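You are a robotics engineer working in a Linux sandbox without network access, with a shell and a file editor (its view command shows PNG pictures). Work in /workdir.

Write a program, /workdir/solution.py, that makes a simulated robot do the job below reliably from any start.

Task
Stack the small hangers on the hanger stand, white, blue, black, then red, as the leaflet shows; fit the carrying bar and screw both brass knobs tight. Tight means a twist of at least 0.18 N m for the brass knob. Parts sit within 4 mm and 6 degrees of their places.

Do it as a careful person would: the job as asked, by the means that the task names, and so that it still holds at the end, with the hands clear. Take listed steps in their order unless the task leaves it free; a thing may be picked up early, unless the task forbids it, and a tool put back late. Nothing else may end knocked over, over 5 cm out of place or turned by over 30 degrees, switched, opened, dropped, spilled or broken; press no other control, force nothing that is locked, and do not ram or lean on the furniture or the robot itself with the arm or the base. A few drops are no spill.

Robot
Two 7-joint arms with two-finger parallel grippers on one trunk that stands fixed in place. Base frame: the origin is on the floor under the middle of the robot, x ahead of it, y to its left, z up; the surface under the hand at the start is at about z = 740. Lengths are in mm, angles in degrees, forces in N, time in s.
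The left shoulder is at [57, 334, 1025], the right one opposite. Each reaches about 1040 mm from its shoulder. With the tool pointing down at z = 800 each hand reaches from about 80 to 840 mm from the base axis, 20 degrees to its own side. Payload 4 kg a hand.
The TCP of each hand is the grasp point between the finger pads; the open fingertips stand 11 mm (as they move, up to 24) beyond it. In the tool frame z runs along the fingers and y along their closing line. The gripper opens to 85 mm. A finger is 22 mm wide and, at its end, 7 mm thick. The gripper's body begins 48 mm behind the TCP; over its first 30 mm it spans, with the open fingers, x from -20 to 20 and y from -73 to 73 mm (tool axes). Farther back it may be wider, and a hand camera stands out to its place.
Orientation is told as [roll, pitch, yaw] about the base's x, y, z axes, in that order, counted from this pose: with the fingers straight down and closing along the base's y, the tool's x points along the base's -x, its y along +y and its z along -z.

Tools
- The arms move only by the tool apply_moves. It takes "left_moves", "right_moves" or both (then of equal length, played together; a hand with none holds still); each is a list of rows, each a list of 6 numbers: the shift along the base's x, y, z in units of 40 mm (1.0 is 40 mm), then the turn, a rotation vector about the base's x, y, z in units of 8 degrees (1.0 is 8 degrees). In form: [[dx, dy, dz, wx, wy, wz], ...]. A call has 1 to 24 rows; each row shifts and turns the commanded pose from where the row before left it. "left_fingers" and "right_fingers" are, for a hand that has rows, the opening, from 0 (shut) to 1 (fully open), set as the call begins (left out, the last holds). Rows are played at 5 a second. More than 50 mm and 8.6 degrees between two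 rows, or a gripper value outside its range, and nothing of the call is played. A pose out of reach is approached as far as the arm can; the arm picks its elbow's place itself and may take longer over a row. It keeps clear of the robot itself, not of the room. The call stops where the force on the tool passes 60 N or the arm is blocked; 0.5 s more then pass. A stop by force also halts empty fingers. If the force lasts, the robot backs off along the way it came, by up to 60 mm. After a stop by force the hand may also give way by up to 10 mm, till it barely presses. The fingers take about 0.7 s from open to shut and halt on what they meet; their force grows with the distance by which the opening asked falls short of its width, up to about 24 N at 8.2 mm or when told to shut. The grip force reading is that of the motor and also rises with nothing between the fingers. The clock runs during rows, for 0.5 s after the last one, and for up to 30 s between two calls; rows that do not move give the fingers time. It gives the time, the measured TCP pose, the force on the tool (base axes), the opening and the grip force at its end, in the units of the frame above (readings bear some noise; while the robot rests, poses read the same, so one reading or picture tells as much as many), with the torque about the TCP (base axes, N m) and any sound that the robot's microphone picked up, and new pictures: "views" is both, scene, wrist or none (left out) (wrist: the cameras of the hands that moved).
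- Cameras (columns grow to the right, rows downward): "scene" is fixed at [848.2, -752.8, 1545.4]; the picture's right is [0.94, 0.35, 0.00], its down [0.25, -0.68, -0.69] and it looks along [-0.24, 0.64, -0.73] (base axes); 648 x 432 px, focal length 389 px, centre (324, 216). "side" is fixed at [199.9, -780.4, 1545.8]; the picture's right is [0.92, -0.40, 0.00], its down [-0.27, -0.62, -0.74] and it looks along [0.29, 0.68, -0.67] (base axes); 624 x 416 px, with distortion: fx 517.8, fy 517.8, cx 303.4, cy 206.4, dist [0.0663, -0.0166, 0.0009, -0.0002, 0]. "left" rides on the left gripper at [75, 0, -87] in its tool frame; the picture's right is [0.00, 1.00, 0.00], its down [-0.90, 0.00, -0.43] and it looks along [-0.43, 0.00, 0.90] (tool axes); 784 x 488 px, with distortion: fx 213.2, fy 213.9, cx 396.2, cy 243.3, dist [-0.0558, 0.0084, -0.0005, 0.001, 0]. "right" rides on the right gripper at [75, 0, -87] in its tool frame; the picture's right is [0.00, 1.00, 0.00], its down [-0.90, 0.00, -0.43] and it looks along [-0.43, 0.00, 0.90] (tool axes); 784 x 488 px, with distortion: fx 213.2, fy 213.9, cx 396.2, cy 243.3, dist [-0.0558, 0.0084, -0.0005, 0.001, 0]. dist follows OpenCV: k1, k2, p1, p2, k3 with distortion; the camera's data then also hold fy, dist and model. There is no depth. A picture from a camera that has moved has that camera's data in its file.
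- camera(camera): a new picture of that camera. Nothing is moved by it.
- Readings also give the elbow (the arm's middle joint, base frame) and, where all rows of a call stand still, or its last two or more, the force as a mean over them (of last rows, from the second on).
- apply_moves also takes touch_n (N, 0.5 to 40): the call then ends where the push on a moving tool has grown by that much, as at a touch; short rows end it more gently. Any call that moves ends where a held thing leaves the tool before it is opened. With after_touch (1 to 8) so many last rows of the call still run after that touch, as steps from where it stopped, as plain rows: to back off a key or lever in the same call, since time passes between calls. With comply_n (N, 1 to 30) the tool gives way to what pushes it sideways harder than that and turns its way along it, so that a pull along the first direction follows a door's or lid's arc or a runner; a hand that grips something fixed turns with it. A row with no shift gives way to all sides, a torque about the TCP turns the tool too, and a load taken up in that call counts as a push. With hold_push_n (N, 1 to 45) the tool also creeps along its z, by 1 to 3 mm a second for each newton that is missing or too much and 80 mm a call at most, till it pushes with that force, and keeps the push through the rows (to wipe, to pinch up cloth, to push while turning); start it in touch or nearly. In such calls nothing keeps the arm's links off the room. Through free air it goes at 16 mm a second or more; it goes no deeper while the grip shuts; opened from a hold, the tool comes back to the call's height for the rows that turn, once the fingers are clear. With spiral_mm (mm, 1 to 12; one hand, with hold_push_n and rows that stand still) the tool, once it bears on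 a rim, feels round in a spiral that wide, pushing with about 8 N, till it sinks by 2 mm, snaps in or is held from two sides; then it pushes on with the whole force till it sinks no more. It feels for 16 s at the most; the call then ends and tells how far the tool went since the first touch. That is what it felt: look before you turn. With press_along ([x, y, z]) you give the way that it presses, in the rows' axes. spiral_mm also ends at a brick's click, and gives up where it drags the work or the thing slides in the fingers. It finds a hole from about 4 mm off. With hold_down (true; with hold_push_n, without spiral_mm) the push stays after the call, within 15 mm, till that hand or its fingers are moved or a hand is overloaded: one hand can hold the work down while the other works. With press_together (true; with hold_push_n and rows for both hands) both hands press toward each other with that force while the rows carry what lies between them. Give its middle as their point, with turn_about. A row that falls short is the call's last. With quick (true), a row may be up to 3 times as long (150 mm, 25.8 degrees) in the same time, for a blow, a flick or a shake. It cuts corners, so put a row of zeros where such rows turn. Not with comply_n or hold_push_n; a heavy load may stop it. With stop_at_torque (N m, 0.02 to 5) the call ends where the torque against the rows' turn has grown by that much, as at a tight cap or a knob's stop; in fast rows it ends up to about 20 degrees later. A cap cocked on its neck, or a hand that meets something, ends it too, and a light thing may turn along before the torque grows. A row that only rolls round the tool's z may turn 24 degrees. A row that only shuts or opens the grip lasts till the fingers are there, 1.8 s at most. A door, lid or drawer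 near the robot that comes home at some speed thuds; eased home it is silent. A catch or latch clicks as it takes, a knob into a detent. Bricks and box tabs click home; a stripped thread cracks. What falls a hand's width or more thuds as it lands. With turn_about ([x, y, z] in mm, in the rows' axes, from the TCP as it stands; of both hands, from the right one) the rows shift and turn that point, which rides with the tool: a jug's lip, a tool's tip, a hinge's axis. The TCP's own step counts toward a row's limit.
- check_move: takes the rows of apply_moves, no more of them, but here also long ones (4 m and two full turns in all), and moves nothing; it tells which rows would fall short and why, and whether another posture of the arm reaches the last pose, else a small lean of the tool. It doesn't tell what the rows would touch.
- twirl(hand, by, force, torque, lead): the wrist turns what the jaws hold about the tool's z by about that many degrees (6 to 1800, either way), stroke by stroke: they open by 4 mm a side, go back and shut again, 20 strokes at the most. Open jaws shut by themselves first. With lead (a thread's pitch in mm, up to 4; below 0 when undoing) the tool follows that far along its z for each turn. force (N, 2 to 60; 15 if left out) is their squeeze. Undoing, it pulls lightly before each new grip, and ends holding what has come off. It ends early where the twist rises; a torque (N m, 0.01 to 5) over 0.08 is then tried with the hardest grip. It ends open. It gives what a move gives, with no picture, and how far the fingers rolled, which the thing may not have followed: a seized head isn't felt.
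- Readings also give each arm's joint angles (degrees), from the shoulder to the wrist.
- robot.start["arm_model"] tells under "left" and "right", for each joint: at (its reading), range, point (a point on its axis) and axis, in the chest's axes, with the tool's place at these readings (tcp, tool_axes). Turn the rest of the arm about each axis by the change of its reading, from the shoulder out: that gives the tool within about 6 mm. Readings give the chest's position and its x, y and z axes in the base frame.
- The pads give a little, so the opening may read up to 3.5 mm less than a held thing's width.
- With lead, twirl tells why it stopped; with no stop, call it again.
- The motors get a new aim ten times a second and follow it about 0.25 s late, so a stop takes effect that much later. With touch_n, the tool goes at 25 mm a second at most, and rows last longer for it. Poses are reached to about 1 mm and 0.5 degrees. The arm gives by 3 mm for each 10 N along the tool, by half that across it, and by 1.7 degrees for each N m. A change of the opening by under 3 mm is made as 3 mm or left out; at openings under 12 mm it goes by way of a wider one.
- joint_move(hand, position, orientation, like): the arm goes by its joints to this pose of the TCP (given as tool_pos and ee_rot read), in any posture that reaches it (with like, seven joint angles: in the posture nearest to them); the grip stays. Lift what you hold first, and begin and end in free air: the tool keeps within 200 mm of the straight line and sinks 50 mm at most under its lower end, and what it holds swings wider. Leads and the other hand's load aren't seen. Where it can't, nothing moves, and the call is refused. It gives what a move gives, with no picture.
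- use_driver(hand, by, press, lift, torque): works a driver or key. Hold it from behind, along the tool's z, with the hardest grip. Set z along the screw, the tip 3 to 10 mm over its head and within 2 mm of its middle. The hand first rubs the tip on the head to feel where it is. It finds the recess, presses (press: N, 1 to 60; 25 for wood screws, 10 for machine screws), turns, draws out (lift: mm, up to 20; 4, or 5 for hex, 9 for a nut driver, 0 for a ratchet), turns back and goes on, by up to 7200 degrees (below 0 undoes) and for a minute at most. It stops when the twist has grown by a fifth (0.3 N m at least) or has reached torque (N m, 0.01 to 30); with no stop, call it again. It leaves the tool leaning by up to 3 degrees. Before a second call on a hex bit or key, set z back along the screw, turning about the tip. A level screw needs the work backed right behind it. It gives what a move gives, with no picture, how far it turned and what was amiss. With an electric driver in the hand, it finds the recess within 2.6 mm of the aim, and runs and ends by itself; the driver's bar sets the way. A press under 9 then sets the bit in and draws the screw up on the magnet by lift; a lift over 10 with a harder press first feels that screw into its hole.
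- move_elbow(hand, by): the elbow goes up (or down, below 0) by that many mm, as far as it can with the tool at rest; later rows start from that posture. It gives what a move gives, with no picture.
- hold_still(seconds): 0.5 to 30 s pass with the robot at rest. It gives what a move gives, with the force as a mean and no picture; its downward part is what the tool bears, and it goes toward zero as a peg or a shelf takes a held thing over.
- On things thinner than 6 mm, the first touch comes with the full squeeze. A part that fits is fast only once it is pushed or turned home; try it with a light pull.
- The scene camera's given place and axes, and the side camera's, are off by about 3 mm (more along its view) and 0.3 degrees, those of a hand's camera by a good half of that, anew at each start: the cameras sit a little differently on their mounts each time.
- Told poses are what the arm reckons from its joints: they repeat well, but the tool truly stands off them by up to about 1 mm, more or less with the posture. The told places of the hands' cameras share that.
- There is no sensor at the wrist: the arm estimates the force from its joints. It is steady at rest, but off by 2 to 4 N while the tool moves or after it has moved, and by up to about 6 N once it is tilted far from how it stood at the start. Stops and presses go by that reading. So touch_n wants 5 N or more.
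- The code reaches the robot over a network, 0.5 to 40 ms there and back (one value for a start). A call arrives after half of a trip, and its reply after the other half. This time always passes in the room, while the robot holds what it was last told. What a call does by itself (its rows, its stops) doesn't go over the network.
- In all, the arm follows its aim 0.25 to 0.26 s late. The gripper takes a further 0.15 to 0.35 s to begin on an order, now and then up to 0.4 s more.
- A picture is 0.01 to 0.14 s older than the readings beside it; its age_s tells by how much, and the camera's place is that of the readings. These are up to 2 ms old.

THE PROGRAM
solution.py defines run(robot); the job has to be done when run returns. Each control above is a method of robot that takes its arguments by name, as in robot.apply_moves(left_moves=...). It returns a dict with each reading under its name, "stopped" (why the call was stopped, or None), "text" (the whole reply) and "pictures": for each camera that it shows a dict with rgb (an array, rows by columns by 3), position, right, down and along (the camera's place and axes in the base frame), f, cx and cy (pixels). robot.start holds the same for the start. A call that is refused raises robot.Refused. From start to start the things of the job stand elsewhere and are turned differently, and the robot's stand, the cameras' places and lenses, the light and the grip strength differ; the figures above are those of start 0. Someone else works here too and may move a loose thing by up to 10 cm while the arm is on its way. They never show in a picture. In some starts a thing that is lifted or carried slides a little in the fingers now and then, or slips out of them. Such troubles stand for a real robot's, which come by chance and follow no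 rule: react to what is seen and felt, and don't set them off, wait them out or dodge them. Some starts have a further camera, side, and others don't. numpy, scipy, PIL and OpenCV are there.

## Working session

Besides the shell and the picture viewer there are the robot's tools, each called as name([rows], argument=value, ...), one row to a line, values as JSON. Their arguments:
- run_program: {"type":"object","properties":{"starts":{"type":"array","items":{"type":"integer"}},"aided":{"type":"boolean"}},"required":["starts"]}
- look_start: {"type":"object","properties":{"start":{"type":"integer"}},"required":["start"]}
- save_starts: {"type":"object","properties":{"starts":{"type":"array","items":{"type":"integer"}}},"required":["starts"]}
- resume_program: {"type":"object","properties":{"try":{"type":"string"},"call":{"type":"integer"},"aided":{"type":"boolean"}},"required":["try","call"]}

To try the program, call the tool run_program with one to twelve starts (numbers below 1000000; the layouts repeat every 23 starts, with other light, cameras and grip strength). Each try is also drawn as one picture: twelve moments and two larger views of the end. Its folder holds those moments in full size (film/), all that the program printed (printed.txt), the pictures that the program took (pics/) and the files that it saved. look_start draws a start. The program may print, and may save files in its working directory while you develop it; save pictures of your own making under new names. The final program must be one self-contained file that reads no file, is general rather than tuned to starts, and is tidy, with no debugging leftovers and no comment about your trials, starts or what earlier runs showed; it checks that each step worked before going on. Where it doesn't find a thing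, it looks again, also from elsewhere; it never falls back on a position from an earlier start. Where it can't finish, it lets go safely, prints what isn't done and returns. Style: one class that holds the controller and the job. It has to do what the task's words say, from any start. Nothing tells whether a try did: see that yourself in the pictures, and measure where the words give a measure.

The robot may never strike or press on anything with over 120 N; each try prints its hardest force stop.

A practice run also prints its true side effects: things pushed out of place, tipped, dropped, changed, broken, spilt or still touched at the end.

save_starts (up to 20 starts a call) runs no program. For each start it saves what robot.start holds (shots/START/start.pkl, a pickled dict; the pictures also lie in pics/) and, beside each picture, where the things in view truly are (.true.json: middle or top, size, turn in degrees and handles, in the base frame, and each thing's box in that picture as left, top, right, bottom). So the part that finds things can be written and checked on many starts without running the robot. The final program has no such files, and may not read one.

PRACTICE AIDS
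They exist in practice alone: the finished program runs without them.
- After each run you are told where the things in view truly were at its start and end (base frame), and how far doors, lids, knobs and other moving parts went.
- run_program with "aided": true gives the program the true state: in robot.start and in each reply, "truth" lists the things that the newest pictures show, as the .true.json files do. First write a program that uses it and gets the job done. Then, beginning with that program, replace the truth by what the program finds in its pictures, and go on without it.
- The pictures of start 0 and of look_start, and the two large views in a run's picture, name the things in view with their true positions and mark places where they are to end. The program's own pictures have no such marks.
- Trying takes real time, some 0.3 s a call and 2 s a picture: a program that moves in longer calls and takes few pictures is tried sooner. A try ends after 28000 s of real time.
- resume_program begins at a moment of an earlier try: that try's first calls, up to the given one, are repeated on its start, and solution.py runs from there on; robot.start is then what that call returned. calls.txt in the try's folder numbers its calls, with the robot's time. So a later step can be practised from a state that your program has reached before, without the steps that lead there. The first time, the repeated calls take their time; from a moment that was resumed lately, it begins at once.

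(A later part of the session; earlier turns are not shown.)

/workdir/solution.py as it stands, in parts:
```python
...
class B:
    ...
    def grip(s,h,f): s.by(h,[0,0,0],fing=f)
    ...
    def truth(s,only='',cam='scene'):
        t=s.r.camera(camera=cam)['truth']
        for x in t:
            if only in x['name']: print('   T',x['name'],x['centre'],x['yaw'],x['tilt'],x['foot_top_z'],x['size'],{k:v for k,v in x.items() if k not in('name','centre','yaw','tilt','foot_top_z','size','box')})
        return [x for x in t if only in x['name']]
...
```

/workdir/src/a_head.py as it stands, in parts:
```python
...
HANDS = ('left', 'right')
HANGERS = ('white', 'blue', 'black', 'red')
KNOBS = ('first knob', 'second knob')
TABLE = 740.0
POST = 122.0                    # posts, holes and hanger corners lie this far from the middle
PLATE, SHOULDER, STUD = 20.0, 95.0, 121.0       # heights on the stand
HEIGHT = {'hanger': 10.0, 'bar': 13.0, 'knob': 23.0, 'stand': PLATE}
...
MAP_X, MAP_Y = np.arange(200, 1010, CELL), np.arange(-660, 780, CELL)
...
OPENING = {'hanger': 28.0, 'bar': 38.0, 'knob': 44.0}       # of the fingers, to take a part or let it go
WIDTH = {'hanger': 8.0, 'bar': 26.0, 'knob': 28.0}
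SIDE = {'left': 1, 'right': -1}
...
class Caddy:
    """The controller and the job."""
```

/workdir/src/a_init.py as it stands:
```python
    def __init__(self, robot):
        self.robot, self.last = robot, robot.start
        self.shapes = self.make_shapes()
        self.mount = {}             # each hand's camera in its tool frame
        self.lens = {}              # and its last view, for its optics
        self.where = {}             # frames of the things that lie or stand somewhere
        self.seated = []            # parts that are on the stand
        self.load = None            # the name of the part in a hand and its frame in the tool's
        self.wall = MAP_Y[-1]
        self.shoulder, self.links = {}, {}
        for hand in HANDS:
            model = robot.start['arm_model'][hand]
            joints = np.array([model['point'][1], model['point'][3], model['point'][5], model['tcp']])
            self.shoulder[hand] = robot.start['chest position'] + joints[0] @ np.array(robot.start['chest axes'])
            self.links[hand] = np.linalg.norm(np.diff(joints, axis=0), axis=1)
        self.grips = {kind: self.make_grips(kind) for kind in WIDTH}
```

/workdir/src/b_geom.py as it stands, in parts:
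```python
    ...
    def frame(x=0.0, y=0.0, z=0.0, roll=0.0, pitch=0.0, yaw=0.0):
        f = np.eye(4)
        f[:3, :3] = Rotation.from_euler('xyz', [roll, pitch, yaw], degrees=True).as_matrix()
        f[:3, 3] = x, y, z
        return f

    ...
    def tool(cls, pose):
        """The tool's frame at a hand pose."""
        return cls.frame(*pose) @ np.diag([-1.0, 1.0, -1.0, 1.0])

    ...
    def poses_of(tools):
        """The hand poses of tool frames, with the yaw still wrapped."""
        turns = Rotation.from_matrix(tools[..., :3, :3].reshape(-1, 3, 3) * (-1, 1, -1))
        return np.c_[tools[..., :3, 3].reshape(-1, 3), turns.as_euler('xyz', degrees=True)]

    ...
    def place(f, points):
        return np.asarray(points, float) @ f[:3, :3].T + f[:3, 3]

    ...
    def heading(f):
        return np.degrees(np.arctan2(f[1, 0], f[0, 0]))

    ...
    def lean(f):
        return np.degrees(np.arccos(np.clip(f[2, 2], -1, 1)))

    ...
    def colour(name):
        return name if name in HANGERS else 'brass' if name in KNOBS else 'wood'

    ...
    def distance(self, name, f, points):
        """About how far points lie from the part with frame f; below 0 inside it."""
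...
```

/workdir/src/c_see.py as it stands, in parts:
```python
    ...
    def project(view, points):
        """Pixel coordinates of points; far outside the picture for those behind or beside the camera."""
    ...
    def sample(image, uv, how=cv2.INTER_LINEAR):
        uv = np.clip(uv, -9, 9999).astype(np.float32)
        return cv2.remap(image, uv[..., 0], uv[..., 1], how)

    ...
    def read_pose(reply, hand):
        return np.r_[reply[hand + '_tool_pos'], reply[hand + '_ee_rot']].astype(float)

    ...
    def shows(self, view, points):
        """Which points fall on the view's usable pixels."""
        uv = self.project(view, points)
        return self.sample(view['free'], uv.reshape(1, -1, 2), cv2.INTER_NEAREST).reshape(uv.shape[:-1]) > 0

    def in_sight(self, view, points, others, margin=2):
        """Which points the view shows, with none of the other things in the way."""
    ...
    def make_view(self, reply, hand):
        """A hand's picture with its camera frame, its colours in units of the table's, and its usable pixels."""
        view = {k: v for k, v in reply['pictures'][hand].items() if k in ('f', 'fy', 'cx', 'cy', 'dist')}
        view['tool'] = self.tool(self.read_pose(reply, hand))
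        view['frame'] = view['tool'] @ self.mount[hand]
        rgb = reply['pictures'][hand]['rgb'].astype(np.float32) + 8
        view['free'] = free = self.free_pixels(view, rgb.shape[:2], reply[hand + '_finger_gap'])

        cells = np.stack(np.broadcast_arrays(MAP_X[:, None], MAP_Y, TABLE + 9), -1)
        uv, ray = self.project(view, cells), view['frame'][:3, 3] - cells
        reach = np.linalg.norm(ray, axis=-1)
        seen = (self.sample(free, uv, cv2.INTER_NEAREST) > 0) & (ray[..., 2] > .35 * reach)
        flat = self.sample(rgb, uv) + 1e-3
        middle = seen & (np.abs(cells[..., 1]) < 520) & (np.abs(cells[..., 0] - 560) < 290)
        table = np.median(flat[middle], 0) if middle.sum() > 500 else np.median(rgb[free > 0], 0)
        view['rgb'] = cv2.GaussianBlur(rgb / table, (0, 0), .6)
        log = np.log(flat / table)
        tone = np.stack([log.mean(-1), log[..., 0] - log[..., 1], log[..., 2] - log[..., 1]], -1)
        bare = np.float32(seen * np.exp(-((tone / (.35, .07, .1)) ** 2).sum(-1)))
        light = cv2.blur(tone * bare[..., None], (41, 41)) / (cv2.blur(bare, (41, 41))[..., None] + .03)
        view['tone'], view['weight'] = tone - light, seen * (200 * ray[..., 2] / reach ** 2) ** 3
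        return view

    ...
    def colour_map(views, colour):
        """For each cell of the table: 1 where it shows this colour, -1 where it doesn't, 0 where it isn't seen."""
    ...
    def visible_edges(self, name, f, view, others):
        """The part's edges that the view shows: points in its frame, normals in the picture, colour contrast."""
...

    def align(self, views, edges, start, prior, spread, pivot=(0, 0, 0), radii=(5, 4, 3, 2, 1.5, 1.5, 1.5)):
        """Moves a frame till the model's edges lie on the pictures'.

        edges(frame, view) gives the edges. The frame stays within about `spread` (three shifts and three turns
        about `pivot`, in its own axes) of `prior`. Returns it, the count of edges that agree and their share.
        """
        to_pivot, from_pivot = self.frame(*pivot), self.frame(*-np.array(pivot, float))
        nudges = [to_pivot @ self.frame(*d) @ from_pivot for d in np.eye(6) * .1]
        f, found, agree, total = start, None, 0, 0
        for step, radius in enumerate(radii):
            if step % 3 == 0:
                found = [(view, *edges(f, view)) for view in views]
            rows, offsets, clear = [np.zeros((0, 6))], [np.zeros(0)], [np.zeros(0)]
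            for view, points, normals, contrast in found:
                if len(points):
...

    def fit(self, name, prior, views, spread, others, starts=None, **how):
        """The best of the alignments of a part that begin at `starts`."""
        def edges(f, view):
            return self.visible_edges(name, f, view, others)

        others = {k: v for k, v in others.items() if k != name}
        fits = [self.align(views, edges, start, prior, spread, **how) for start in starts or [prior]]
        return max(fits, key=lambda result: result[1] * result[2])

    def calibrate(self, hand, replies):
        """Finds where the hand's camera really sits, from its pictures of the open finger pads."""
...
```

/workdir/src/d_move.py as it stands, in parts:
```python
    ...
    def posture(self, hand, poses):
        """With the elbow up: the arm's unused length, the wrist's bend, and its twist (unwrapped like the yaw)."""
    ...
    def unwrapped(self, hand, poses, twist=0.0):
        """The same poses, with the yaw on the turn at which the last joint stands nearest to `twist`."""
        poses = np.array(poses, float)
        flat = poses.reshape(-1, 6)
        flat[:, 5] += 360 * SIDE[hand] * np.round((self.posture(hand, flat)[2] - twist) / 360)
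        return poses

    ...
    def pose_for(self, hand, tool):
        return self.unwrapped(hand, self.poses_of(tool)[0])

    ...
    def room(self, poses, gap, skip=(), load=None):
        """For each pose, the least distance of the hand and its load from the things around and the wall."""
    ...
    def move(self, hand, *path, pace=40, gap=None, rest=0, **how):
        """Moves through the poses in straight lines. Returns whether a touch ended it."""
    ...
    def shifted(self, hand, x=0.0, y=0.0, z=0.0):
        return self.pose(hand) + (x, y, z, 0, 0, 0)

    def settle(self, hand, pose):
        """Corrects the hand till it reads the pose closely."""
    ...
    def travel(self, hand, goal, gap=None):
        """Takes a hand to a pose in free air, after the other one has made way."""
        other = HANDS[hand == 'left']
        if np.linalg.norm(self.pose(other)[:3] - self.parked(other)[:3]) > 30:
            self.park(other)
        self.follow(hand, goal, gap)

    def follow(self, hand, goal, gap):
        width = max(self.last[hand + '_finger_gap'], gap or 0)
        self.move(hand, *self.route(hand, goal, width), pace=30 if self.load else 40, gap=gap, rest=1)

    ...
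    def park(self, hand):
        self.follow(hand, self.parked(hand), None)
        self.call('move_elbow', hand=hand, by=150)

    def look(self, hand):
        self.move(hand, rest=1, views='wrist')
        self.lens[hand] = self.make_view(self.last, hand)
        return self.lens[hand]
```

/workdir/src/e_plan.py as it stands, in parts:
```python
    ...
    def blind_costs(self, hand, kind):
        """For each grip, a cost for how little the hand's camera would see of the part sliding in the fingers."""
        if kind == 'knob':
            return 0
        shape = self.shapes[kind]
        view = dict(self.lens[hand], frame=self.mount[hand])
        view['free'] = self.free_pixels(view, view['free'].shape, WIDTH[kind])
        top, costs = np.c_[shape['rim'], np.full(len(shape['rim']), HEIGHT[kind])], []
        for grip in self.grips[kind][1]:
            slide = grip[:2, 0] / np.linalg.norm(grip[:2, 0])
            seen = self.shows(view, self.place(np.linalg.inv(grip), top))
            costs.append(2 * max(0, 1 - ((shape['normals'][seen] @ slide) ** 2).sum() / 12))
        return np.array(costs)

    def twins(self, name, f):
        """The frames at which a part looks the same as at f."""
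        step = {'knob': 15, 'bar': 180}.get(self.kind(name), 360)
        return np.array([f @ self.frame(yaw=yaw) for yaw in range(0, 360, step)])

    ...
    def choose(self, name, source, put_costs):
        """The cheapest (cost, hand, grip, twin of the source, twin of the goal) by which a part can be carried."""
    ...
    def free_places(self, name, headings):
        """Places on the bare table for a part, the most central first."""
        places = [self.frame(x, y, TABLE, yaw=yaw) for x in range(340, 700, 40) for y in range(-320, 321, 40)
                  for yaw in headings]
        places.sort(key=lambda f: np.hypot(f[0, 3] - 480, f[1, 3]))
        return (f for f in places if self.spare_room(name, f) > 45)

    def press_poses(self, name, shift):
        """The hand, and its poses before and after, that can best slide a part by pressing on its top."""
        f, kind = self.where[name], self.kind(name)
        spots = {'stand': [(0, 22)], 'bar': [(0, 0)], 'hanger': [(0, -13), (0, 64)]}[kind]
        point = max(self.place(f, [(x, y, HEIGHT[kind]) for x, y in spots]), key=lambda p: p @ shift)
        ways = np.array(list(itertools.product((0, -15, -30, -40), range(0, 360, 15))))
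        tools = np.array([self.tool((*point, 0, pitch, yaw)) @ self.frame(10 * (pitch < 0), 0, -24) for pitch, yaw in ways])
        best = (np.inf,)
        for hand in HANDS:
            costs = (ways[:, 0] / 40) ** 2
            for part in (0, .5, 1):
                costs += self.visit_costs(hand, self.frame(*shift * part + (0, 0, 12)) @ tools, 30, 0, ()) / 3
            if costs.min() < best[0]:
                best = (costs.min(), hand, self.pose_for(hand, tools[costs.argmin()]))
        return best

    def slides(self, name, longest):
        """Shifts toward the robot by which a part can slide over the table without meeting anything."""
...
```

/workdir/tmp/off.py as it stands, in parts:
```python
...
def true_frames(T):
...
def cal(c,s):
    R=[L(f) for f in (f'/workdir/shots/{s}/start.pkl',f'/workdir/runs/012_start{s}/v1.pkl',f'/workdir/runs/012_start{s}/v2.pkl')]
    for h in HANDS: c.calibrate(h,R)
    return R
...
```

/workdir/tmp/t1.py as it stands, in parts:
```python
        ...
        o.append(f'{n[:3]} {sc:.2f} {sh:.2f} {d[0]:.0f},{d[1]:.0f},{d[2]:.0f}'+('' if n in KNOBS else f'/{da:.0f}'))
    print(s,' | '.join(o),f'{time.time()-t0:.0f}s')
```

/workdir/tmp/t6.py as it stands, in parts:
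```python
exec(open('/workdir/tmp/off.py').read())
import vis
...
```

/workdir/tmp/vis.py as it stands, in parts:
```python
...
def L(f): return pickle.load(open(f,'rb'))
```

```bash
cd /workdir; sed -i 's/self.frame(10 \* (pitch < 0), 0, -24)/self.frame(-10 * (pitch < 0), 0, -24)/' src/e_plan.py
python3 - <<'E'
s=open('src/c_see.py').read()
s=s.replace("spread, pivot=(0, 0, 0), radii","spread, pivot=np.eye(4), radii")
s=s.replace("to_pivot, from_pivot = self.frame(*pivot), self.frame(*-np.array(pivot, float))","to_pivot, from_pivot = pivot, np.linalg.inv(pivot)")
s=s.replace("""        about `pivot`, in its own axes) of `prior`.""","""        in the axes of `pivot`, which rides on it) of `prior`.""")
s=s.replace("""            return self.visible_edges(name, f, view, others)

        others = {k: v for k, v in others.items() if k != name}
""","""            others = {**self.where, **view.get('load', {})}
            return self.visible_edges(name, f, view, {k: v for k, v in others.items() if k not in (name, *ignore)})

""").replace("def fit(self, name, prior, views, spread, others, starts=None, **how):","def fit(self, name, prior, views, spread, starts=None, ignore=(), **how):")
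s=s.replace("view['tone'], view['weight'] =","view['tone'], view['weight'] =")
open('src/c_see.py','w').write(s)
s=open('src/a_init.py').read()
s=s.replace("        self.wall = MAP_Y[-1]\n","        self.wall = MAP_Y[-1]\n        self.blind = {}\n")
s=s.replace("self.seated = []            # parts that are on the stand","self.seated = {}            # frames, in the stand's, of the parts that are on it")
open('src/a_init.py','w').write(s)
E
cat > src/f_find.py <<'E'
    # ------------------------------------------------------------------ finding things

    def find_room(self, views):
        """Finds the wall at the table's left end and the leaflet behind the parts."""
        step = sum(np.linalg.norm(np.gradient(v['tone'], axis=1), axis=-1) * cv2.erode(v['weight'], np.ones((1, 5)))
                   for v in views) / (sum(v['weight'] for v in views) + 1e-5)
        edge = np.median(cv2.dilate(step, np.ones((1, 5)))[(MAP_X > 300) & (MAP_X < 950)], 0) * (MAP_Y > 480)
        self.wall = MAP_Y[edge.argmax()] + 10 if edge.max() > .04 else MAP_Y[-1]
        allowed = (MAP_X[:, None] > 750) & (np.abs(MAP_Y) < 350)
        f, score = self.match('leaflet', self.colour_map(views, 'paper'), allowed, range(-110, -69, 2))
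        if score > .4:
            self.where['leaflet'] = f

    def find(self, name, views, reach=np.inf):
        """Looks for a part on the table within `reach` of where it was. Notes and returns its frame, or None."""
        kind, known = self.kind(name), self.where.get(name)
        cells = np.stack(np.broadcast_arrays(MAP_X[:, None], MAP_Y, TABLE + 5), -1)
        allowed = np.float32((cells[..., 1] < self.wall) & (cells[..., 1] > -560))
        if known is not None:
            away = np.linalg.norm(cells[..., :2] - known[:2, 3], axis=-1)
            allowed *= (away < reach) * (1 - np.minimum(away, 200) / 2000)
        for other in {'knob': KNOBS + ('leaflet',), 'bar': ('stand', 'leaflet')}.get(kind, ('leaflet',)):
            if other != name and other in self.where and other not in self.seated:
                allowed *= self.distance(other, self.where[other], cells) > 5
        riders = [part for part in self.seated if name == 'stand']
        evidence = np.max([self.colour_map(views, self.colour(part)) for part in [name] + riders], 0)
        rough, score = self.match(kind, evidence, allowed)
        fits = [self.fit(name, f, views, ON_TABLE, ignore=riders if f is rough else ())
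                for f in (known, rough if score > .25 else None) if f is not None]
        f, count, share = max(fits, key=lambda result: result[1] * result[2], default=(None, 0, 0))
        if share < .45 or count < (12 if kind == 'knob' else 50):
            return None
        self.note(name, f)
        return self.where[name]

    def note(self, name, f):
        """Notes where a part lies on the table; what sits on the stand goes with it."""
        self.where[name] = f
        if name == 'stand':
            self.where.update({part: f @ seat for part, seat in self.seated.items()})

    def survey(self):
        """Looks over the whole table with both hands and finds all that isn't on the stand yet."""
        views = []
        for places in (((470, 240, 1040, 0), (670, 240, 1010, -20)), ((380, 330, 990, 10), (600, 80, 1020, -10))):
            for hand in HANDS:
                replies = []
                for x, y, z, pitch in places:
                    self.follow(hand, self.unwrapped(hand, (x, y * SIDE[hand], z, 0, pitch, 20 * SIDE[hand])), 85)
                    self.move(hand, rest=1, views='wrist')
                    replies.append(self.last)
                self.park(hand)
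                if hand not in self.mount:
                    self.calibrate(hand, replies)
                views += [self.make_view(reply, hand) for reply in replies]
                self.lens[hand] = views[-1]
                self.blind.update({(hand, kind): self.blind_costs(hand, kind) for kind in WIDTH})
            self.find_room(views)
            loose = [name for name in ('stand', 'bar') + HANGERS + KNOBS if name not in self.seated]
            for name in loose[1:]:
                self.where.pop(name, None)
            missing = [name for name in loose if self.find(name, views) is None]
            if not missing:
                return
        raise RuntimeError('cannot find: ' + ', '.join(missing))

    def measure_load(self, view):
        """Finds how the part sits in the fingers now."""
        name, held = self.load
        pads = np.linalg.inv(held) @ self.frame(z=TIP - 4)
        prior = view['tool'] @ held
        starts = [prior @ pads @ self.frame(x, pitch=pitch) @ np.linalg.inv(pads)
                  for x, pitch in itertools.product((0, -6, 6, -12, 12), (0, -5, 5, -10, 10))]
        f, count, share = self.fit(name, prior, [view], IN_HAND[self.kind(name)], starts, tuple(self.where), pivot=pads)
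        if share < .35:
            raise RuntimeError(f'the {name} is not seen in the hand')
        self.load = name, np.linalg.inv(view['tool']) @ f
        view['load'] = {name: f}
        return f

    def viewpoint(self, hand, pose):
        """A pose near this one, turned alike, from which the camera sees both posts past the hand and its load."""
        stand, back = self.where['stand'], self.frame(yaw=pose[5])[:3, :3]
        marks = self.place(stand, [(x, y, z) for x in (POST, -POST) for y in (-10, 10) for z in (60, 80, 100, 125)])
        best, least = pose, np.inf
        for shift in itertools.product((0, 60, 120, 170, -60), (0, 45, -45, 90, -90), (15, 60)):
            there = pose + np.r_[back @ shift, 0, 0, 0]
            strain = self.strain(hand, there[None])[0]
            if strain <= 1 and self.room(there[None], 30, load=self.load)[0] > 12:
                view = dict(self.lens[hand], frame=self.tool(there) @ self.mount[hand])
                others = {self.load[0]: self.tool(there) @ self.load[1]}
                seen = self.in_sight(view, marks, others, 5).reshape(2, -1).mean(1)
                cost = np.linalg.norm(shift) / 250 + strain / 5 - 2 * seen.min() - seen.max()
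                if cost < least:
                    best, least = there, cost
        return best

E
cat > src/g_job.py <<'E'
    # ------------------------------------------------------------------ handling parts

    def seat(self, name, post=1):
        """A part's frame in the stand's when it is in place."""
        if name in HANGERS:
            return self.frame(z=PLATE + HEIGHT['hanger'] * HANGERS.index(name))
        return self.frame(z=SHOULDER) if name == 'bar' else self.frame(post * POST, 0, SHOULDER + HEIGHT['bar'])

    def apart(self, name, f, g):
        """How far (mm) and by how much of a turn (degrees) two frames of a part differ."""
        change = np.linalg.inv(f) @ g
        turn = 0 if name in KNOBS else np.abs([self.heading(twin) for twin in self.twins(name, change)]).min()
        return np.linalg.norm(change[:3, 3]), max(turn, self.lean(change))

    def lower(self, hand, pose):
        """Comes down gently till the pose or a touch. Returns the height that is left."""
        self.move(hand, pose, pace=4, touch_n=7, rest=1)
        return self.pose(hand)[2] - pose[2]

    def pick(self, name, hand, grip, twin):
        """Takes a part from the table. Returns False if it has to be planned anew."""
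        kind, expected = self.kind(name), self.twins(name, self.where[name])[twin]
        taking, holding = self.grips[kind][0][grip], self.grips[kind][1][grip]
        self.travel(hand, self.pose_for(hand, self.frame(z=45) @ expected @ taking), OPENING[kind])
        found = self.find(name, [self.look(hand)], 130)
        if found is None:
            raise RuntimeError(f'the {name} is not where it was')
        shift, turn = self.apart(name, expected, found)
        if shift > 8 or turn > 5:
            return False
        source = min(self.twins(name, found), key=lambda f: np.linalg.norm(f - expected))
        source[2, 3] = TABLE
        pose = self.pose_for(hand, source @ taking)
        self.move(hand, pose + (0, 0, 26, 0, 0, 0), pace=15)
        self.settle(hand, pose + (0, 0, 26, 0, 0, 0))
        if self.lower(hand, pose) > 2.5:
            raise RuntimeError(f'the fingers met something over the {name}')
        if not -3.5 < self.grip(hand, 0) - WIDTH[kind] < 3:
            raise RuntimeError(f'the fingers did not close on the {name}')
        self.load = name, np.linalg.inv(holding)
        del self.where[name]
        self.move(hand, self.shifted(hand, z=45), pace=10)
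        self.measure_load(self.look(hand))
        return True

    def over(self, hand, goal, rise):
        """The hand's pose that holds its load so high over the goal."""
        return self.pose_for(hand, self.frame(z=rise) @ goal @ np.linalg.inv(self.load[1]))

    def let_go(self, hand, rise):
        kind = self.kind(self.load[0])
        self.where[self.load[0]] = self.tool(self.pose(hand)) @ self.load[1]
        self.load = None
        self.grip(hand, OPENING[kind])
        self.move(hand, self.shifted(hand, z=rise), pace=15)

    def put_down(self, hand, goal):
        """Lays the load on the table."""
        name = self.load[0]
        self.travel(hand, self.over(hand, goal, 45))
        self.measure_load(self.look(hand))
        self.move(hand, self.over(hand, goal, 12), pace=15)
        self.lower(hand, self.over(hand, goal, -.5))
        self.let_go(hand, 45)
        if self.find(name, [self.look(hand)], 60) is None:
            raise RuntimeError(f'the {name} is not where it was laid')

    def aim(self, hand, seat):
        """Brings the load just over the studs, going by pictures that show it together with the stand."""
        rise = STUD + 12 - seat[2, 3]
        for _ in range(4):
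            self.travel(hand, self.viewpoint(hand, self.over(hand, self.where['stand'] @ seat, rise)))
            far = self.look(hand)
            self.measure_load(far)
            before = self.where['stand']
            stand = self.find('stand', [far], 130)
            if stand is None:
                raise RuntimeError('the stand is not where it was')
            if self.apart('stand', before, stand)[0] > 15:
                continue
            self.travel(hand, self.over(hand, stand @ seat, rise))
            near = self.look(hand)
            self.measure_load(near)
            _, _, share = self.fit('stand', stand, [near], (1.5, 1.5, 1, .1, .1, .5))
            if share > .35:
                self.note('stand', self.fit('stand', stand, [far, near], ON_TABLE, radii=(2, 1.5, 1.5))[0])
                self.settle(hand, self.over(hand, self.where['stand'] @ seat, rise))
                return
        raise RuntimeError('the stand cannot be measured')

    def thread_on(self, hand, seat):
        """Lowers a hanger or the bar over both posts to its seat. Returns False, lifted clear, if it catches."""
        goal = self.where['stand'] @ seat
        top = self.over(hand, goal, STUD + 12 - seat[2, 3])
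        halfway = (SHOULDER - 20 if self.load[0] in HANGERS else STUD - 16) - seat[2, 3]
        for rise, slack in ((halfway, 2), (-.5, 3)):
            short = self.lower(hand, self.over(hand, goal, rise))
            shift, turn = self.apart(self.load[0], self.frame(z=rise) @ goal, self.measure_load(self.look(hand)))
            if short > slack or turn > 3 or shift > 5:
                self.move(hand, top, pace=8)
                return False
        return True

    def confirm(self, name, seat, views):
        """Whether the pictures show a part in its seat."""
        goal = self.where['stand'] @ seat
        f, count, share = self.fit(name, goal, views, (3, 3, 2, 2, 2, 2), ignore=('stand',))
        shift, turn = self.apart(name, goal, f)
        return share > .3 and shift < 4 and turn < 4

    def mount_flat(self, hand, seat):
        name = self.load[0]
        for _ in range(4):
            self.aim(hand, seat)
            if self.thread_on(hand, seat):
                break
        else:
            raise RuntimeError(f'the {name} does not go over the posts')
        self.let_go(hand, max(45, STUD - 30 - seat[2, 3]))
        if not self.confirm(name, seat, [self.look(hand)]):
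            raise RuntimeError(f'the {name} is not seen in its place')

    def mount_knob(self, hand, seat):
        name = self.load[0]
        for _ in range(4):
            self.aim(hand, seat)
            goal = self.where['stand'] @ seat
            if self.lower(hand, self.over(hand, goal, 4)) < 6:
                break
            self.move(hand, self.shifted(hand, z=14), pace=8)
        else:
            raise RuntimeError(f'the {name} does not go on its stud')
        centre = self.over(hand, goal, 0)
        self.load = None
        for _ in range(5):
            stopped = self.call('twirl', hand=hand, by=720, force=20, torque=.25, lead=1.25)
            if stopped:
                break
            self.settle(hand, np.r_[centre[:2], self.pose(hand)[2], 0, 0, self.pose(hand)[5]])
        self.move(hand, self.shifted(hand, z=45), pace=15, gap=OPENING['knob'])
        self.where[name] = goal
        if not self.confirm(name, seat, [self.look(hand)]):
            raise RuntimeError(f'the {name} is not seen in its place')

    def slide(self, name, shift):
        """Slides a part over the table with the shut fingers pressed on its top."""
        _, hand, pose = self.press_poses(name, shift)
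        expected = self.where[name]
        self.travel(hand, pose + (0, 0, 45, 0, 0, 0), 0)
        found = self.find(name, [self.look(hand)], 130)
        if found is None:
            raise RuntimeError(f'the {name} is not where it was')
        away, turn = self.apart(name, expected, found)
        if away > 8 or turn > 5:
            return
        pose[:2] += found[:2, 3] - expected[:2, 3]
        self.move(hand, pose + (0, 0, 10, 0, 0, 0), pace=15)
        self.settle(hand, pose + (0, 0, 10, 0, 0, 0))
        self.move(hand, pose - (0, 0, 4 if name == 'stand' else 2.5, 0, 0, 0), pace=3, rest=1)
        self.move(hand, self.shifted(hand, *shift), pace=5, rest=1)
        self.move(hand, self.shifted(hand, z=50), pace=15)
        self.note(name, self.frame(*shift) @ found)
        if self.find(name, [self.look(hand)], 130) is None:
            raise RuntimeError(f'the {name} is not where it was slid')

    # ------------------------------------------------------------------ the job

    def knob_cost(self, stand, post):
        """The least cost at which a hand can screw a knob on this post."""
        return min(self.put_costs(hand, KNOBS[0], stand @ self.seat(KNOBS[0], post)).min() for hand in HANDS)

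    def bring_stand(self):
        """Slides the stand a little nearer if a hand couldn't stand upright over one of its studs."""
        for _ in range(3):
            stand = self.where['stand']
            if max(self.knob_cost(stand, post) for post in (1, -1)) < 1.3:
                return
            shifts = [(max(self.knob_cost(self.frame(*shift) @ stand, post) for post in (1, -1))
                       + np.linalg.norm(shift) / 40, shift) for shift in self.slides('stand', 120)]
            cost, shift = min(shifts, key=lambda option: option[0], default=(np.inf, None))
            if cost == np.inf:
                return
            self.slide('stand', shift)

    def relay(self, name, put_costs):
        """Carries a part to a free place from which it can be taken to its seat."""
        headings = [0] if name in KNOBS else range(0, 360, 45)
        for goal in itertools.islice(self.free_places(name, headings), 40):
            if self.choose(name, goal, put_costs)[0] < 4:
                plan = self.choose(name, self.where[name], {h: self.put_costs(h, name, goal) for h in HANDS})
                if plan[0] < np.inf:
                    if self.pick(name, *plan[1:4]):
                        self.put_down(plan[1], self.twins(name, goal)[plan[4]])
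                    return
        raise RuntimeError(f'the {name} cannot be reached')

    def fetch(self, name, seat):
        """Gets a part into a hand that can take it to its seat. Returns the hand, and the seat as it will be met."""
        for _ in range(6):
            put_costs = {hand: self.put_costs(hand, name, self.where['stand'] @ seat) for hand in HANDS}
            plan = self.choose(name, self.where[name], put_costs)
            if plan[0] > 4.5 and name not in KNOBS:
                options = [(self.choose(name, self.frame(*shift) @ self.where[name], put_costs)[0]
                            + 1 + np.linalg.norm(shift) / 150, shift) for shift in self.slides(name, 150)]
                options.sort(key=lambda option: option[0])
                shift = next((shift for cost, shift in options
                              if cost < plan[0] and self.press_poses(name, shift)[0] < np.inf), None)
                if shift is not None:
                    self.slide(name, shift)
                    continue
            if plan[0] == np.inf:
                self.relay(name, put_costs)
            elif self.pick(name, *plan[1:4]):
                return plan[1], self.twins(name, seat)[plan[4]]
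        raise RuntimeError(f'the {name} could not be taken')

    def free_post(self, name):
        """The post for a knob: one without a knob, and best so that each knob is near the hand that needs it."""
        taken = [np.sign(self.seated[knob][0, 3]) for knob in KNOBS if knob in self.seated]
        if taken:
            return -taken[0]
        other = KNOBS[name == KNOBS[0]]
        return 1 if (self.where[name][1, 3] - self.where[other][1, 3]) * self.where['stand'][1, 0] > 0 else -1

    def install(self, name):
        self.bring_stand()
        if name == 'bar':
            for knob in KNOBS:
                if self.where[knob][0, 3] > 720:
                    goal = self.where['stand'] @ self.seat(knob, self.free_post(knob))
                    self.relay(knob, {hand: self.put_costs(hand, knob, goal) for hand in HANDS})
        hand, seat = self.fetch(name, self.seat(name, self.free_post(name) if name in KNOBS else 1))
        (self.mount_knob if name in KNOBS else self.mount_flat)(hand, seat)
        self.seated[name] = seat

    def run(self):
        self.survey()
        for name in HANGERS + ('bar',) + KNOBS:
            self.install(name)
        for hand in HANDS:
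            self.park(hand)
E
cat > src/z_run.py <<'E'


def run(robot):
    Caddy(robot).run()
E
python3 - <<'E'
s=open('src/a_head.py').read()
s=s.replace('''
TIP =''','''# How far a fitted frame may stray: shifts along and turns about x, y and z.
ON_TABLE = (8, 8, 1.5, .15, .15, 4)
IN_HAND = {'hanger': (6, .5, 3, 1, 6, .7), 'bar': (6, .5, 3, 1, 6, .7), 'knob': (3, .5, 1, .3, 2, .1)}

TIP =''',1)
open('src/a_head.py','w').write(s)
E
cat > tmp/dbg.py <<'E'


import pickle, sys, time, traceback
np.set_printoptions(precision=1, suppress=True, linewidth=200)
def P6(f): return np.r_[f[:3,3],Rotation.from_matrix(f[:3,:3]).as_euler('xyz',degrees=True)]
class Dev(Caddy):
    n=0; k=0
    def __init__(s,robot):
        s.log=open('log.txt','w'); super().__init__(robot); s.worst=1e9; s.truth=[]
    def say(s,*a): print(f"[{s.n} t{s.last['time']:.0f}]",*a,file=s.log,flush=True)
    def call(s,control,**a):
        st=super().call(control,**a); s.n+=1; l=s.last
        h=a.get('hand') or ('left' if 'left_moves' in a else 'right')
        s.worst=min(s.worst,s.wall-l['left_elbow'][1])
        s.say('   .',control,h,len(a.get(h+'_moves',[])),s.read_pose(l,h),'F',np.array(l[h+'_force']),'Tz',l[h+'_ft_torque'][2],'gap',l[h+'_finger_gap'],l[h+'_grip_force'],'q7',l[h+'_joint angles'][6],'%.0f'%s.posture(h,s.pose(h)[None])[2][0],'el',np.array(l[h+'_elbow']),st or '',l.get('fingers rolled',''),[x for x in l['text'].split('\n') if 'sound' in x or 'heard' in x or 'microph' in x] or '')
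        if l.get('truth'): s.truth=l['truth']
        return st
    def make_view(s,reply,hand):
        v=super().make_view(reply,hand); s.k+=1; v['id']=s.k
        pickle.dump(dict(reply={k:x for k,x in reply.items() if k!='text'},hand=hand,mount=s.mount[hand],where=dict(s.where),load=s.load,seated=dict(s.seated),call=s.n),open(f'v{s.k:03}.pkl','wb'))
        return v
    def err(s,name,f):
        kind=s.kind(name); nm={'hanger':'small hanger','knob':'brass knob','bar':'carrying bar','stand':'hanger stand'}[kind]
        c=s.place(f,{'hanger':(0,60.5,5),'knob':(0,0,11),'bar':(0,0,6),'stand':(0,28,60)}[kind])
        T=[t for t in s.truth if t['name']==nm]
        if not T: return ''
        t=min(T,key=lambda t:np.linalg.norm(c-t['centre']))
        return f"err {c-t['centre']} {0 if kind=='knob' else (s.heading(f)-t['yaw']+90)%180-90:.1f} tilt {t['tilt']}"
    def fit(s,name,prior,views,*a,**k):
        f,c,sh=super().fit(name,prior,views,*a,**k)
        s.say(' fit',sys._getframe(1).f_code.co_name,name,[v['id'] for v in views],P6(f),'d',P6(np.linalg.inv(prior)@f),f'n{c:.0f} sh{sh:.2f}',s.err(name,f))
        return f,c,sh
    def match(s,kind,*a,**k):
        f,sc=super().match(kind,*a,**k); s.say(' match',kind,P6(f),f'{sc:.2f}'); return f,sc
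    def pick(s,name,hand,grip,twin):
        s.say('PICK',name,hand,s.poses_of(s.grips[s.kind(name)][0][grip])[0]); return super().pick(name,hand,grip,twin)
def wrapm(n):
    def g(s,*a,**k):
        s.say(n.upper(),*[x if not isinstance(x,np.ndarray) or x.ndim<2 else P6(x) for x in a if not isinstance(x,dict)]); r=getattr(Caddy,n)(s,*a,**k)
        if n in('thread_on','confirm','lower'): s.say(n,'->',r)
        return r
    setattr(Dev,n,g)
for n in('slide','relay','aim','thread_on','confirm','install','survey','lower','put_down','recover'):
    if hasattr(Caddy,n): wrapm(n)
def run(robot):
    d=Dev(robot); t0=time.process_time()
    try: d.run()
    except Exception as e:
        d.say(traceback.format_exc()); print('EXC',repr(e))
    print('seated',len(d.seated),'wall',d.wall,'elbow gap',round(d.worst),'cpu',round(time.process_time()-t0))
E
cat > mk.sh <<'E'
#!/bin/bash
cd /workdir; cat src/[a-y]_*.py > solution.py
if [ "$1" = final ]; then cat src/z_run.py >> solution.py; else cat tmp/dbg.py "$@" >> solution.py; fi
python3 -m py_compile solution.py && wc -l solution.py
E
chmod +x mk.sh; ./mk.sh
cat > tmp/t7.py <<'E'
exec(open('/workdir/tmp/off.py').read())
class R: pass
for s in map(int,sys.argv[1:]):
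    r=R(); r.start=L(f'shots/{s}/start.pkl'); c=Caddy(r); t0=time.time()
    Rs=cal(c,s); V=[c.make_view(x,h) for x in Rs[1:] for h in HANDS]
    for h in HANDS:
        c.lens[h]=V[0]; c.blind.update({(h,k):c.blind_costs(h,k) for k in WIDTH})
    c.find_room(V); F=true_frames(truth(s))
    lf=[t for t in truth(s) if t['name']=='leaflet']
    print(s,'wall',c.wall,'leaflet',pose(c.where['leaflet'])[[0,1,5]] if 'leaflet' in c.where else None,[(t['centre'][:2],t['yaw']) for t in lf][:1])
    o=[]
    for n in ('stand','bar')+HANGERS+KNOBS:
        f=c.find(n,V)
        m=min(KNOBS,key=lambda k:np.linalg.norm(F[k][:3,3]-f[:3,3])) if n in KNOBS and f is not None else n
        o.append('None' if f is None else '%.1f/%.1f'%c.apart(n,F[m],f))
    print('   err',*o,'posts',[round(c.knob_cost(c.where['stand'],p),1) for p in(1,-1)])
    o=[]
    for n in HANGERS+('bar',)+KNOBS:
        seat=c.seat(n,c.free_post(n) if n in KNOBS else 1)
        pc={h:c.put_costs(h,n,c.where['stand']@seat) for h in HANDS}
        p=c.choose(n,c.where[n],pc)
        if p[0]<np.inf:
            g=c.poses_of(c.grips[c.kind(n)][0][p[2]]@c.frame(z=TIP))[0]
            o.append(f'{n[:3]} {p[0]:.1f} {p[1][0]} {g[0]:.0f},{g[1]:.0f} r{g[3]:.0f} p{g[4]:.0f} y{g[5]:.0f}')
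        else: o.append(n[:3]+' inf')
        c.seated[n]=seat; c.where[n]=c.where['stand']@seat
    print('  ',' | '.join(o),f'{time.time()-t0:.0f}s')
E
(python3 tmp/t7.py $(seq 0 11) > tmp/o1.txt 2>&1 &  python3 tmp/t7.py $(seq 12 22) > tmp/o2.txt 2>&1; wait); cat tmp/o1.txt tmp/o2.txt
```

```text
1074 solution.py
0 wall 634.0 leaflet [857.  48. -94.] []
Traceback (most recent call last):
  File "/workdir/tmp/t7.py", line 13, in <module>
    f=c.find(n,V)
  File "<string>", line 714, in find
  File "<string>", line 380, in fit
  File "<string>", line 352, in align
  File "<string>", line 378, in edges
  File "<string>", line 321, in visible_edges
  File "<string>", line 221, in in_sight
  File "<string>", line 214, in shows
  File "<string>", line 187, in sample
cv2.error: OpenCV(4.12.0) /io/opencv/modules/imgproc/src/imgwarp.cpp:1703: error: (-215:Assertion failed) !_map1.empty() in function 'remap'

12 wall 631.0 leaflet [842.  99. -90.] []
   err 2.2/0.1 2.6/1.4 2.9/0.6 1.9/0.5 2.6/0.5 1.3/0.1 1.3/0.0 0.6/0.0 posts [np.float64(1.0), np.float64(1.4)]
   whi inf | blu 0.8 l 45,49 r0 p0 y-24 | bla 1.2 l 45,49 r0 p-10 y156 | red 1.4 r -45,49 r0 p10 y-156 | bar inf | fir 1.4 r 0,0 r0 p0 y0 | sec 1.0 l 0,0 r0 p0 y0 4s
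13 wall 682.0 leaflet [863.  96. -88.] []
Traceback (most recent call last):
  File "/workdir/tmp/t7.py", line 13, in <module>
    f=c.find(n,V)
  File "<string>", line 714, in find
  File "<string>", line 380, in fit
  File "<string>", line 352, in align
  File "<string>", line 378, in edges
  File "<string>", line 321, in visible_edges
  File "<string>", line 221, in in_sight
  File "<string>", line 214, in shows
  File "<string>", line 187, in sample
cv2.error: OpenCV(4.12.0) /io/opencv/modules/imgproc/src/imgwarp.cpp:1703: error: (-215:Assertion failed) !_map1.empty() in function 'remap'
```

```bash
cd /workdir; python3 - <<'E'
s=open('src/c_see.py').read()
s=s.replace('''        uv = self.project(view, points)
        return self.sample(view['free'], uv.reshape(1, -1, 2), cv2.INTER_NEAREST).reshape(uv.shape[:-1]) > 0
''','''        height, width = view['free'].shape
        u, v = np.clip(self.project(view, points).round(), 0, (width - 1, height - 1)).astype(int).reshape(-1, 2).T
        return view['free'][v, u].reshape(points.shape[:-1]) > 0
''')
s=s.replace("seen = (self.sample(free, uv, cv2.INTER_NEAREST) > 0) & (ray","seen = self.shows(view, cells) & (ray").replace("view['free'] = free = self","view['free'] = self").replace("np.median(rgb[free > 0], 0)","np.median(rgb[view['free'] > 0], 0)")
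open('src/c_see.py','w').write(s)
E
sed -i 's/\[round(c.knob_cost(c.where\[.stand.\],p),1) for p in(1,-1)\]/np.array([c.knob_cost(c.where["stand"],p) for p in(1,-1)])/' tmp/t7.py
(python3 tmp/t7.py $(seq 0 11) > tmp/o1.txt 2>&1 &  python3 tmp/t7.py $(seq 12 22) > tmp/o2.txt 2>&1; wait); cat tmp/o1.txt tmp/o2.txt
```

```text
0 wall 634.0 leaflet [857.  48. -94.] []
   err 3.1/0.4 2.3/0.6 2.1/0.4 1.5/0.2 2.7/0.2 2.2/0.1 1.2/0.0 0.8/0.0 posts [0. 0.]
   whi 2.8 r 0,-13 r0 p10 y0 | blu 0.3 l 0,-13 r0 p0 y0 | bla inf | red inf | bar 2.8 r 0,0 r10 p20 y0 | fir 0.0 l 0,0 r0 p0 y0 | sec inf 4s
1 wall 634.0 leaflet [857.  45. -86.] []
   err 2.8/0.3 2.0/0.3 2.9/0.5 0.7/0.1 1.3/0.4 1.8/0.6 1.7/0.0 1.2/0.0 posts [0.   0.85]
   whi inf | blu 0.0 l 0,-13 r0 p0 y0 | bla 0.1 r 0,-13 r0 p10 y0 | red 0.3 r 0,-13 r0 p0 y0 | bar 1.4 l 0,0 r-5 p20 y0 | fir 0.9 r 0,0 r0 p0 y0 | sec 0.0 l 0,0 r0 p0 y0 4s
2 wall 631.0 leaflet [845. 165. -90.] []
   err 2.3/0.2 3.0/0.1 1.7/0.7 2.9/0.2 1.3/0.4 2.9/0.2 2.5/0.0 2.4/0.0 posts [0. 0.]
   whi 1.6 l 0,-13 r0 p0 y0 | blu inf | bla 0.7 l 0,-13 r0 p-10 y0 | red 0.8 r 0,-13 r0 p0 y0 | bar 3.5 l -25,0 r10 p-28 y-0 | fir 0.0 r 0,0 r0 p0 y0 | sec 0.2 l 0,0 r0 p0 y0 4s
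3 wall 736.0 leaflet [854. 147. -88.] []
   err 2.2/0.1 2.4/0.3 2.5/0.4 1.6/0.2 1.7/0.2 2.4/0.5 1.9/0.0 1.9/0.0 posts [0. 0.]
   whi 1.9 l 0,-13 r0 p10 y180 | blu 0.3 l 0,-13 r0 p0 y0 | bla 1.4 l 0,-13 r0 p-10 y180 | red 0.5 r 0,-13 r0 p10 y0 | bar 2.8 l 0,0 r10 p-20 y-0 | fir 0.2 l 0,0 r0 p0 y0 | sec 0.0 r 0,0 r0 p0 y0 4s
4 wall 631.0 leaflet [863. 105. -92.] []
   err 2.9/0.3 2.4/0.2 1.2/0.3 1.8/0.2 1.8/0.3 2.1/0.2 1.7/0.0 2.5/0.0 posts [0. 0.]
   whi 1.0 r 0,-13 r0 p0 y0 | blu 0.7 l 0,-13 r0 p0 y180 | bla 0.8 l 0,-13 r0 p-10 y0 | red 0.5 r 0,-13 r0 p0 y0 | bar 3.0 r 50,0 r10 p28 y0 | fir 0.0 r 0,0 r0 p0 y0 | sec 0.0 l 0,0 r0 p0 y0 4s
5 wall 532.0 leaflet [845. -42. -92.] []
   err 1.0/0.2 0.9/0.6 2.3/0.5 3.7/0.4 0.9/0.1 1.3/0.1 1.9/0.0 0.7/0.0 posts [0. 0.]
   whi 1.2 r 25,-13 r0 p-10 y0 | blu 3.3 l 65,40 r0 p-28 y-24 | bla 0.2 r 0,-13 r0 p0 y180 | red 0.2 r 0,-13 r0 p0 y0 | bar 1.6 r 50,0 r-5 p-20 y-0 | fir 0.0 l 0,0 r0 p0 y0 | sec 0.2 r 0,0 r0 p0 y0 4s
6 wall 679.0 leaflet [860.  42. -90.] []
   err 1.8/0.3 1.5/0.4 1.4/0.7 2.7/0.2 1.4/0.4 0.9/0.2 0.9/0.0 0.9/0.0 posts [0.12 0.  ]
   whi 1.7 r 0,-13 r0 p20 y0 | blu 0.0 l 0,-13 r0 p0 y180 | bla 0.2 l 0,-13 r0 p0 y180 | red 0.6 r 0,-13 r0 p20 y0 | bar 4.3 l -50,0 r-10 p28 y-0 | fir 0.0 l 0,0 r0 p0 y0 | sec 0.5 l 0,0 r0 p0 y0 4s
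7 wall 628.0 leaflet [905. 132. -88.] []
   err 1.3/0.2 1.3/0.1 2.7/0.5 2.5/0.2 2.8/0.2 1.5/0.6 1.2/0.0 1.8/0.0 posts [0. 0.]
   whi 2.4 r 50,-13 r0 p-10 y0 | blu 0.0 l 0,-13 r0 p0 y180 | bla 0.5 l -25,-13 r0 p-10 y180 | red 0.1 r 0,-13 r0 p10 y0 | bar inf | fir inf | sec 0.0 l 0,0 r0 p0 y0 5s
8 wall 679.0 leaflet [866.  78. -90.] []
   err 2.0/0.3 3.3/0.9 1.3/0.7 1.9/0.3 1.5/0.4 3.6/0.9 0.9/0.0 0.9/0.0 posts [0.32 0.  ]
   whi 1.1 r 0,-13 r0 p0 y180 | blu 0.1 l 0,-13 r0 p0 y180 | bla 0.9 l -45,49 r0 p0 y-156 | red inf | bar 3.4 l 0,0 r10 p-20 y-0 | fir 0.4 r 0,0 r0 p0 y0 | sec 1.3 l 0,0 r0 p0 y0 4s
9 wall 679.0 leaflet [851. -27. -90.] []
   err 2.2/0.2 2.5/0.2 0.8/0.2 2.8/0.6 2.0/0.1 0.9/0.4 2.2/0.0 2.0/0.0 posts [0. 0.]
   whi 0.8 r 0,-13 r0 p0 y0 | blu 0.3 l 0,-13 r0 p0 y180 | bla 0.3 l 0,-13 r0 p0 y180 | red 0.0 r 0,-13 r0 p0 y0 | bar 1.2 l 0,0 r0 p20 y0 | fir 0.0 l 0,0 r0 p0 y0 | sec 0.8 l 0,0 r0 p0 y0 4s
10 wall 535.0 leaflet [860. -63. -92.] []
   err 2.2/0.2 1.7/0.1 2.5/0.5 1.4/0.2 1.6/0.4 2.0/0.4 2.4/0.0 1.3/0.0 posts [0. 0.]
   whi 1.6 l 0,-13 r0 p20 y180 | blu 0.6 l 0,-13 r0 p10 y180 | bla 0.8 r 0,-13 r0 p0 y180 | red inf | bar inf | fir 0.0 l 0,0 r0 p0 y0 | sec inf 4s
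11 wall 631.0 leaflet [857. -30. -90.] []
   err 2.5/0.2 2.6/0.4 2.5/0.2 3.0/0.3 3.3/0.1 2.1/0.2 1.9/0.0 1.4/0.0 posts [0. 0.]
   whi inf | blu inf | bla inf | red inf | bar 2.3 r 50,0 r5 p28 y0 | fir 0.0 r 0,0 r0 p0 y0 | sec 0.0 l 0,0 r0 p0 y0 4s
12 wall 631.0 leaflet [842.  99. -90.] []
   err 2.2/0.1 2.6/1.4 2.9/0.6 1.9/0.5 2.6/0.5 1.3/0.1 1.3/0.0 0.6/0.0 posts [1.   1.41]
   whi inf | blu 0.8 l 45,49 r0 p0 y-24 | bla 1.2 l 45,49 r0 p-10 y156 | red 1.4 r -45,49 r0 p10 y-156 | bar inf | fir 1.4 r 0,0 r0 p0 y0 | sec 1.0 l 0,0 r0 p0 y0 4s
13 wall 682.0 leaflet [863.  96. -88.] []
   err 2.0/0.2 2.7/0.4 2.1/0.3 4.0/0.4 1.8/0.5 2.0/0.2 1.1/0.0 1.4/0.0 posts [0. 0.]
   whi 1.8 l 0,-13 r0 p10 y0 | blu inf | bla 0.1 l 0,-13 r0 p0 y180 | red 0.8 r 0,-13 r0 p10 y0 | bar 3.1 r -50,0 r-5 p-28 y0 | fir 0.0 r 0,0 r0 p0 y0 | sec 1.3 l 0,0 r0 p0 y0 5s
14 wall 682.0 leaflet [842.   9. -92.] []
   err 2.0/0.2 1.8/0.1 3.3/0.2 2.2/0.4 1.6/0.6 1.9/0.2 1.2/0.0 1.8/0.0 posts [0. 0.]
   whi inf | blu 0.0 l 0,-13 r0 p0 y0 | bla 0.2 l 0,-13 r0 p0 y180 | red 0.8 r 0,-13 r0 p0 y0 | bar 0.9 l 0,0 r5 p-20 y0 | fir 0.7 l 0,0 r0 p0 y0 | sec 0.0 r 0,0 r0 p0 y0 4s
15 wall 580.0 leaflet [920.   9. -90.] []
   err 2.2/0.4 2.0/0.4 2.0/0.5 3.3/0.1 2.7/0.2 2.3/0.1 1.6/0.0 1.9/0.0 posts [inf  0.]
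   whi 1.8 r 45,49 r0 p-10 y-24 | blu 0.7 l 0,-13 r0 p0 y180 | bla inf | red 0.0 r 0,-13 r0 p0 y180 | bar 2.2 l 50,0 r-5 p28 y-0 | fir 0.0 r 0,0 r0 p0 y0 | sec inf 5s
16 wall 535.0 leaflet [842. -45. -88.] []
   err 1.8/0.2 3.3/0.3 4.4/0.2 1.2/0.4 2.3/0.3 3.5/0.2 2.2/0.0 1.7/0.0 posts [0. 0.]
   whi inf | blu 0.0 l 0,-13 r0 p0 y180 | bla 1.0 r 0,-13 r0 p10 y0 | red inf | bar inf | fir 0.0 r 0,0 r0 p0 y0 | sec 0.0 r 0,0 r0 p0 y0 5s
17 wall 583.0 leaflet [902.  72. -92.] []
   err 3.5/0.2 1.1/0.1 2.7/0.2 2.4/0.1 1.1/0.1 1.5/0.5 0.9/0.0 1.1/0.0 posts [0. 0.]
   whi inf | blu 0.3 l 0,-13 r0 p0 y0 | bla 0.8 r 0,-13 r0 p0 y0 | red 0.8 r 25,-13 r0 p0 y0 | bar inf | fir 0.0 l 0,0 r0 p0 y0 | sec inf 4s
18 wall 532.0 leaflet [ 869. -147.  -90.] []
   err 2.1/0.2 1.2/0.3 1.5/0.3 2.0/0.1 1.5/0.1 1.7/0.1 0.5/0.0 1.2/0.0 posts [0. 0.]
   whi 1.4 r 25,-13 r0 p-10 y0 | blu 0.4 l 0,-13 r0 p10 y180 | bla 0.2 l 0,-13 r0 p10 y180 | red 0.0 r 0,-13 r0 p0 y0 | bar 2.0 r -25,0 r-5 p-20 y-0 | fir inf | sec 0.0 r 0,0 r0 p0 y0 4s
19 wall 580.0 leaflet [863. -24. -88.] []
   err 2.8/0.1 2.7/0.2 2.1/0.1 4.0/0.7 4.2/0.7 2.1/0.6 3.2/0.0 3.6/0.0 posts [0.   0.08]
   whi 1.4 l 0,-13 r0 p0 y0 | blu 0.1 l 0,-13 r0 p0 y0 | bla inf | red 0.0 r 0,-13 r0 p0 y0 | bar 0.6 l 0,0 r0 p-20 y0 | fir 0.1 r 0,0 r0 p0 y0 | sec 0.0 l 0,0 r0 p0 y0 4s
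20 wall 628.0 leaflet [857.  54. -92.] []
   err 0.6/0.5 0.5/0.2 2.6/0.0 2.6/0.2 1.9/0.4 3.1/0.1 1.0/0.0 1.0/0.0 posts [0. 0.]
   whi 0.9 l 0,-13 r0 p0 y0 | blu 0.0 l 0,-13 r0 p0 y180 | bla 0.7 l 0,-13 r0 p-10 y180 | red 0.0 r 0,-13 r0 p0 y0 | bar 1.4 l 25,0 r5 p-20 y0 | fir 0.0 r 0,0 r0 p0 y0 | sec 0.1 l 0,0 r0 p0 y0 5s
21 wall 580.0 leaflet [890.  27. -90.] []
   err 1.0/0.5 1.4/0.6 2.6/0.2 1.9/0.1 2.0/0.4 1.7/0.6 3.4/0.0 0.3/0.0 posts [0. 0.]
   whi inf | blu 0.1 l 0,-13 r0 p10 y180 | bla 1.0 l 0,-13 r0 p0 y180 | red 0.0 r 0,-13 r0 p0 y0 | bar inf | fir 0.0 r 0,0 r0 p0 y0 | sec 0.0 l 0,0 r0 p0 y0 4s
22 wall 628.0 leaflet [860. 120. -88.] []
   err 1.8/0.2 2.2/0.2 1.5/0.3 2.8/0.3 2.0/0.4 1.1/0.5 1.3/0.0 1.2/0.0 posts [0.   0.65]
   whi 1.6 l -45,49 r0 p0 y24 | blu 0.0 l 0,-13 r0 p0 y0 | bla 1.1 l -45,49 r0 p-10 y-156 | red 0.0 r 0,-13 r0 p0 y0 | bar 1.9 r -50,0 r-5 p-20 y-0 | fir 0.2 r 0,0 r0 p0 y0 | sec 0.7 l 0,0 r0 p0 y0 4s
```

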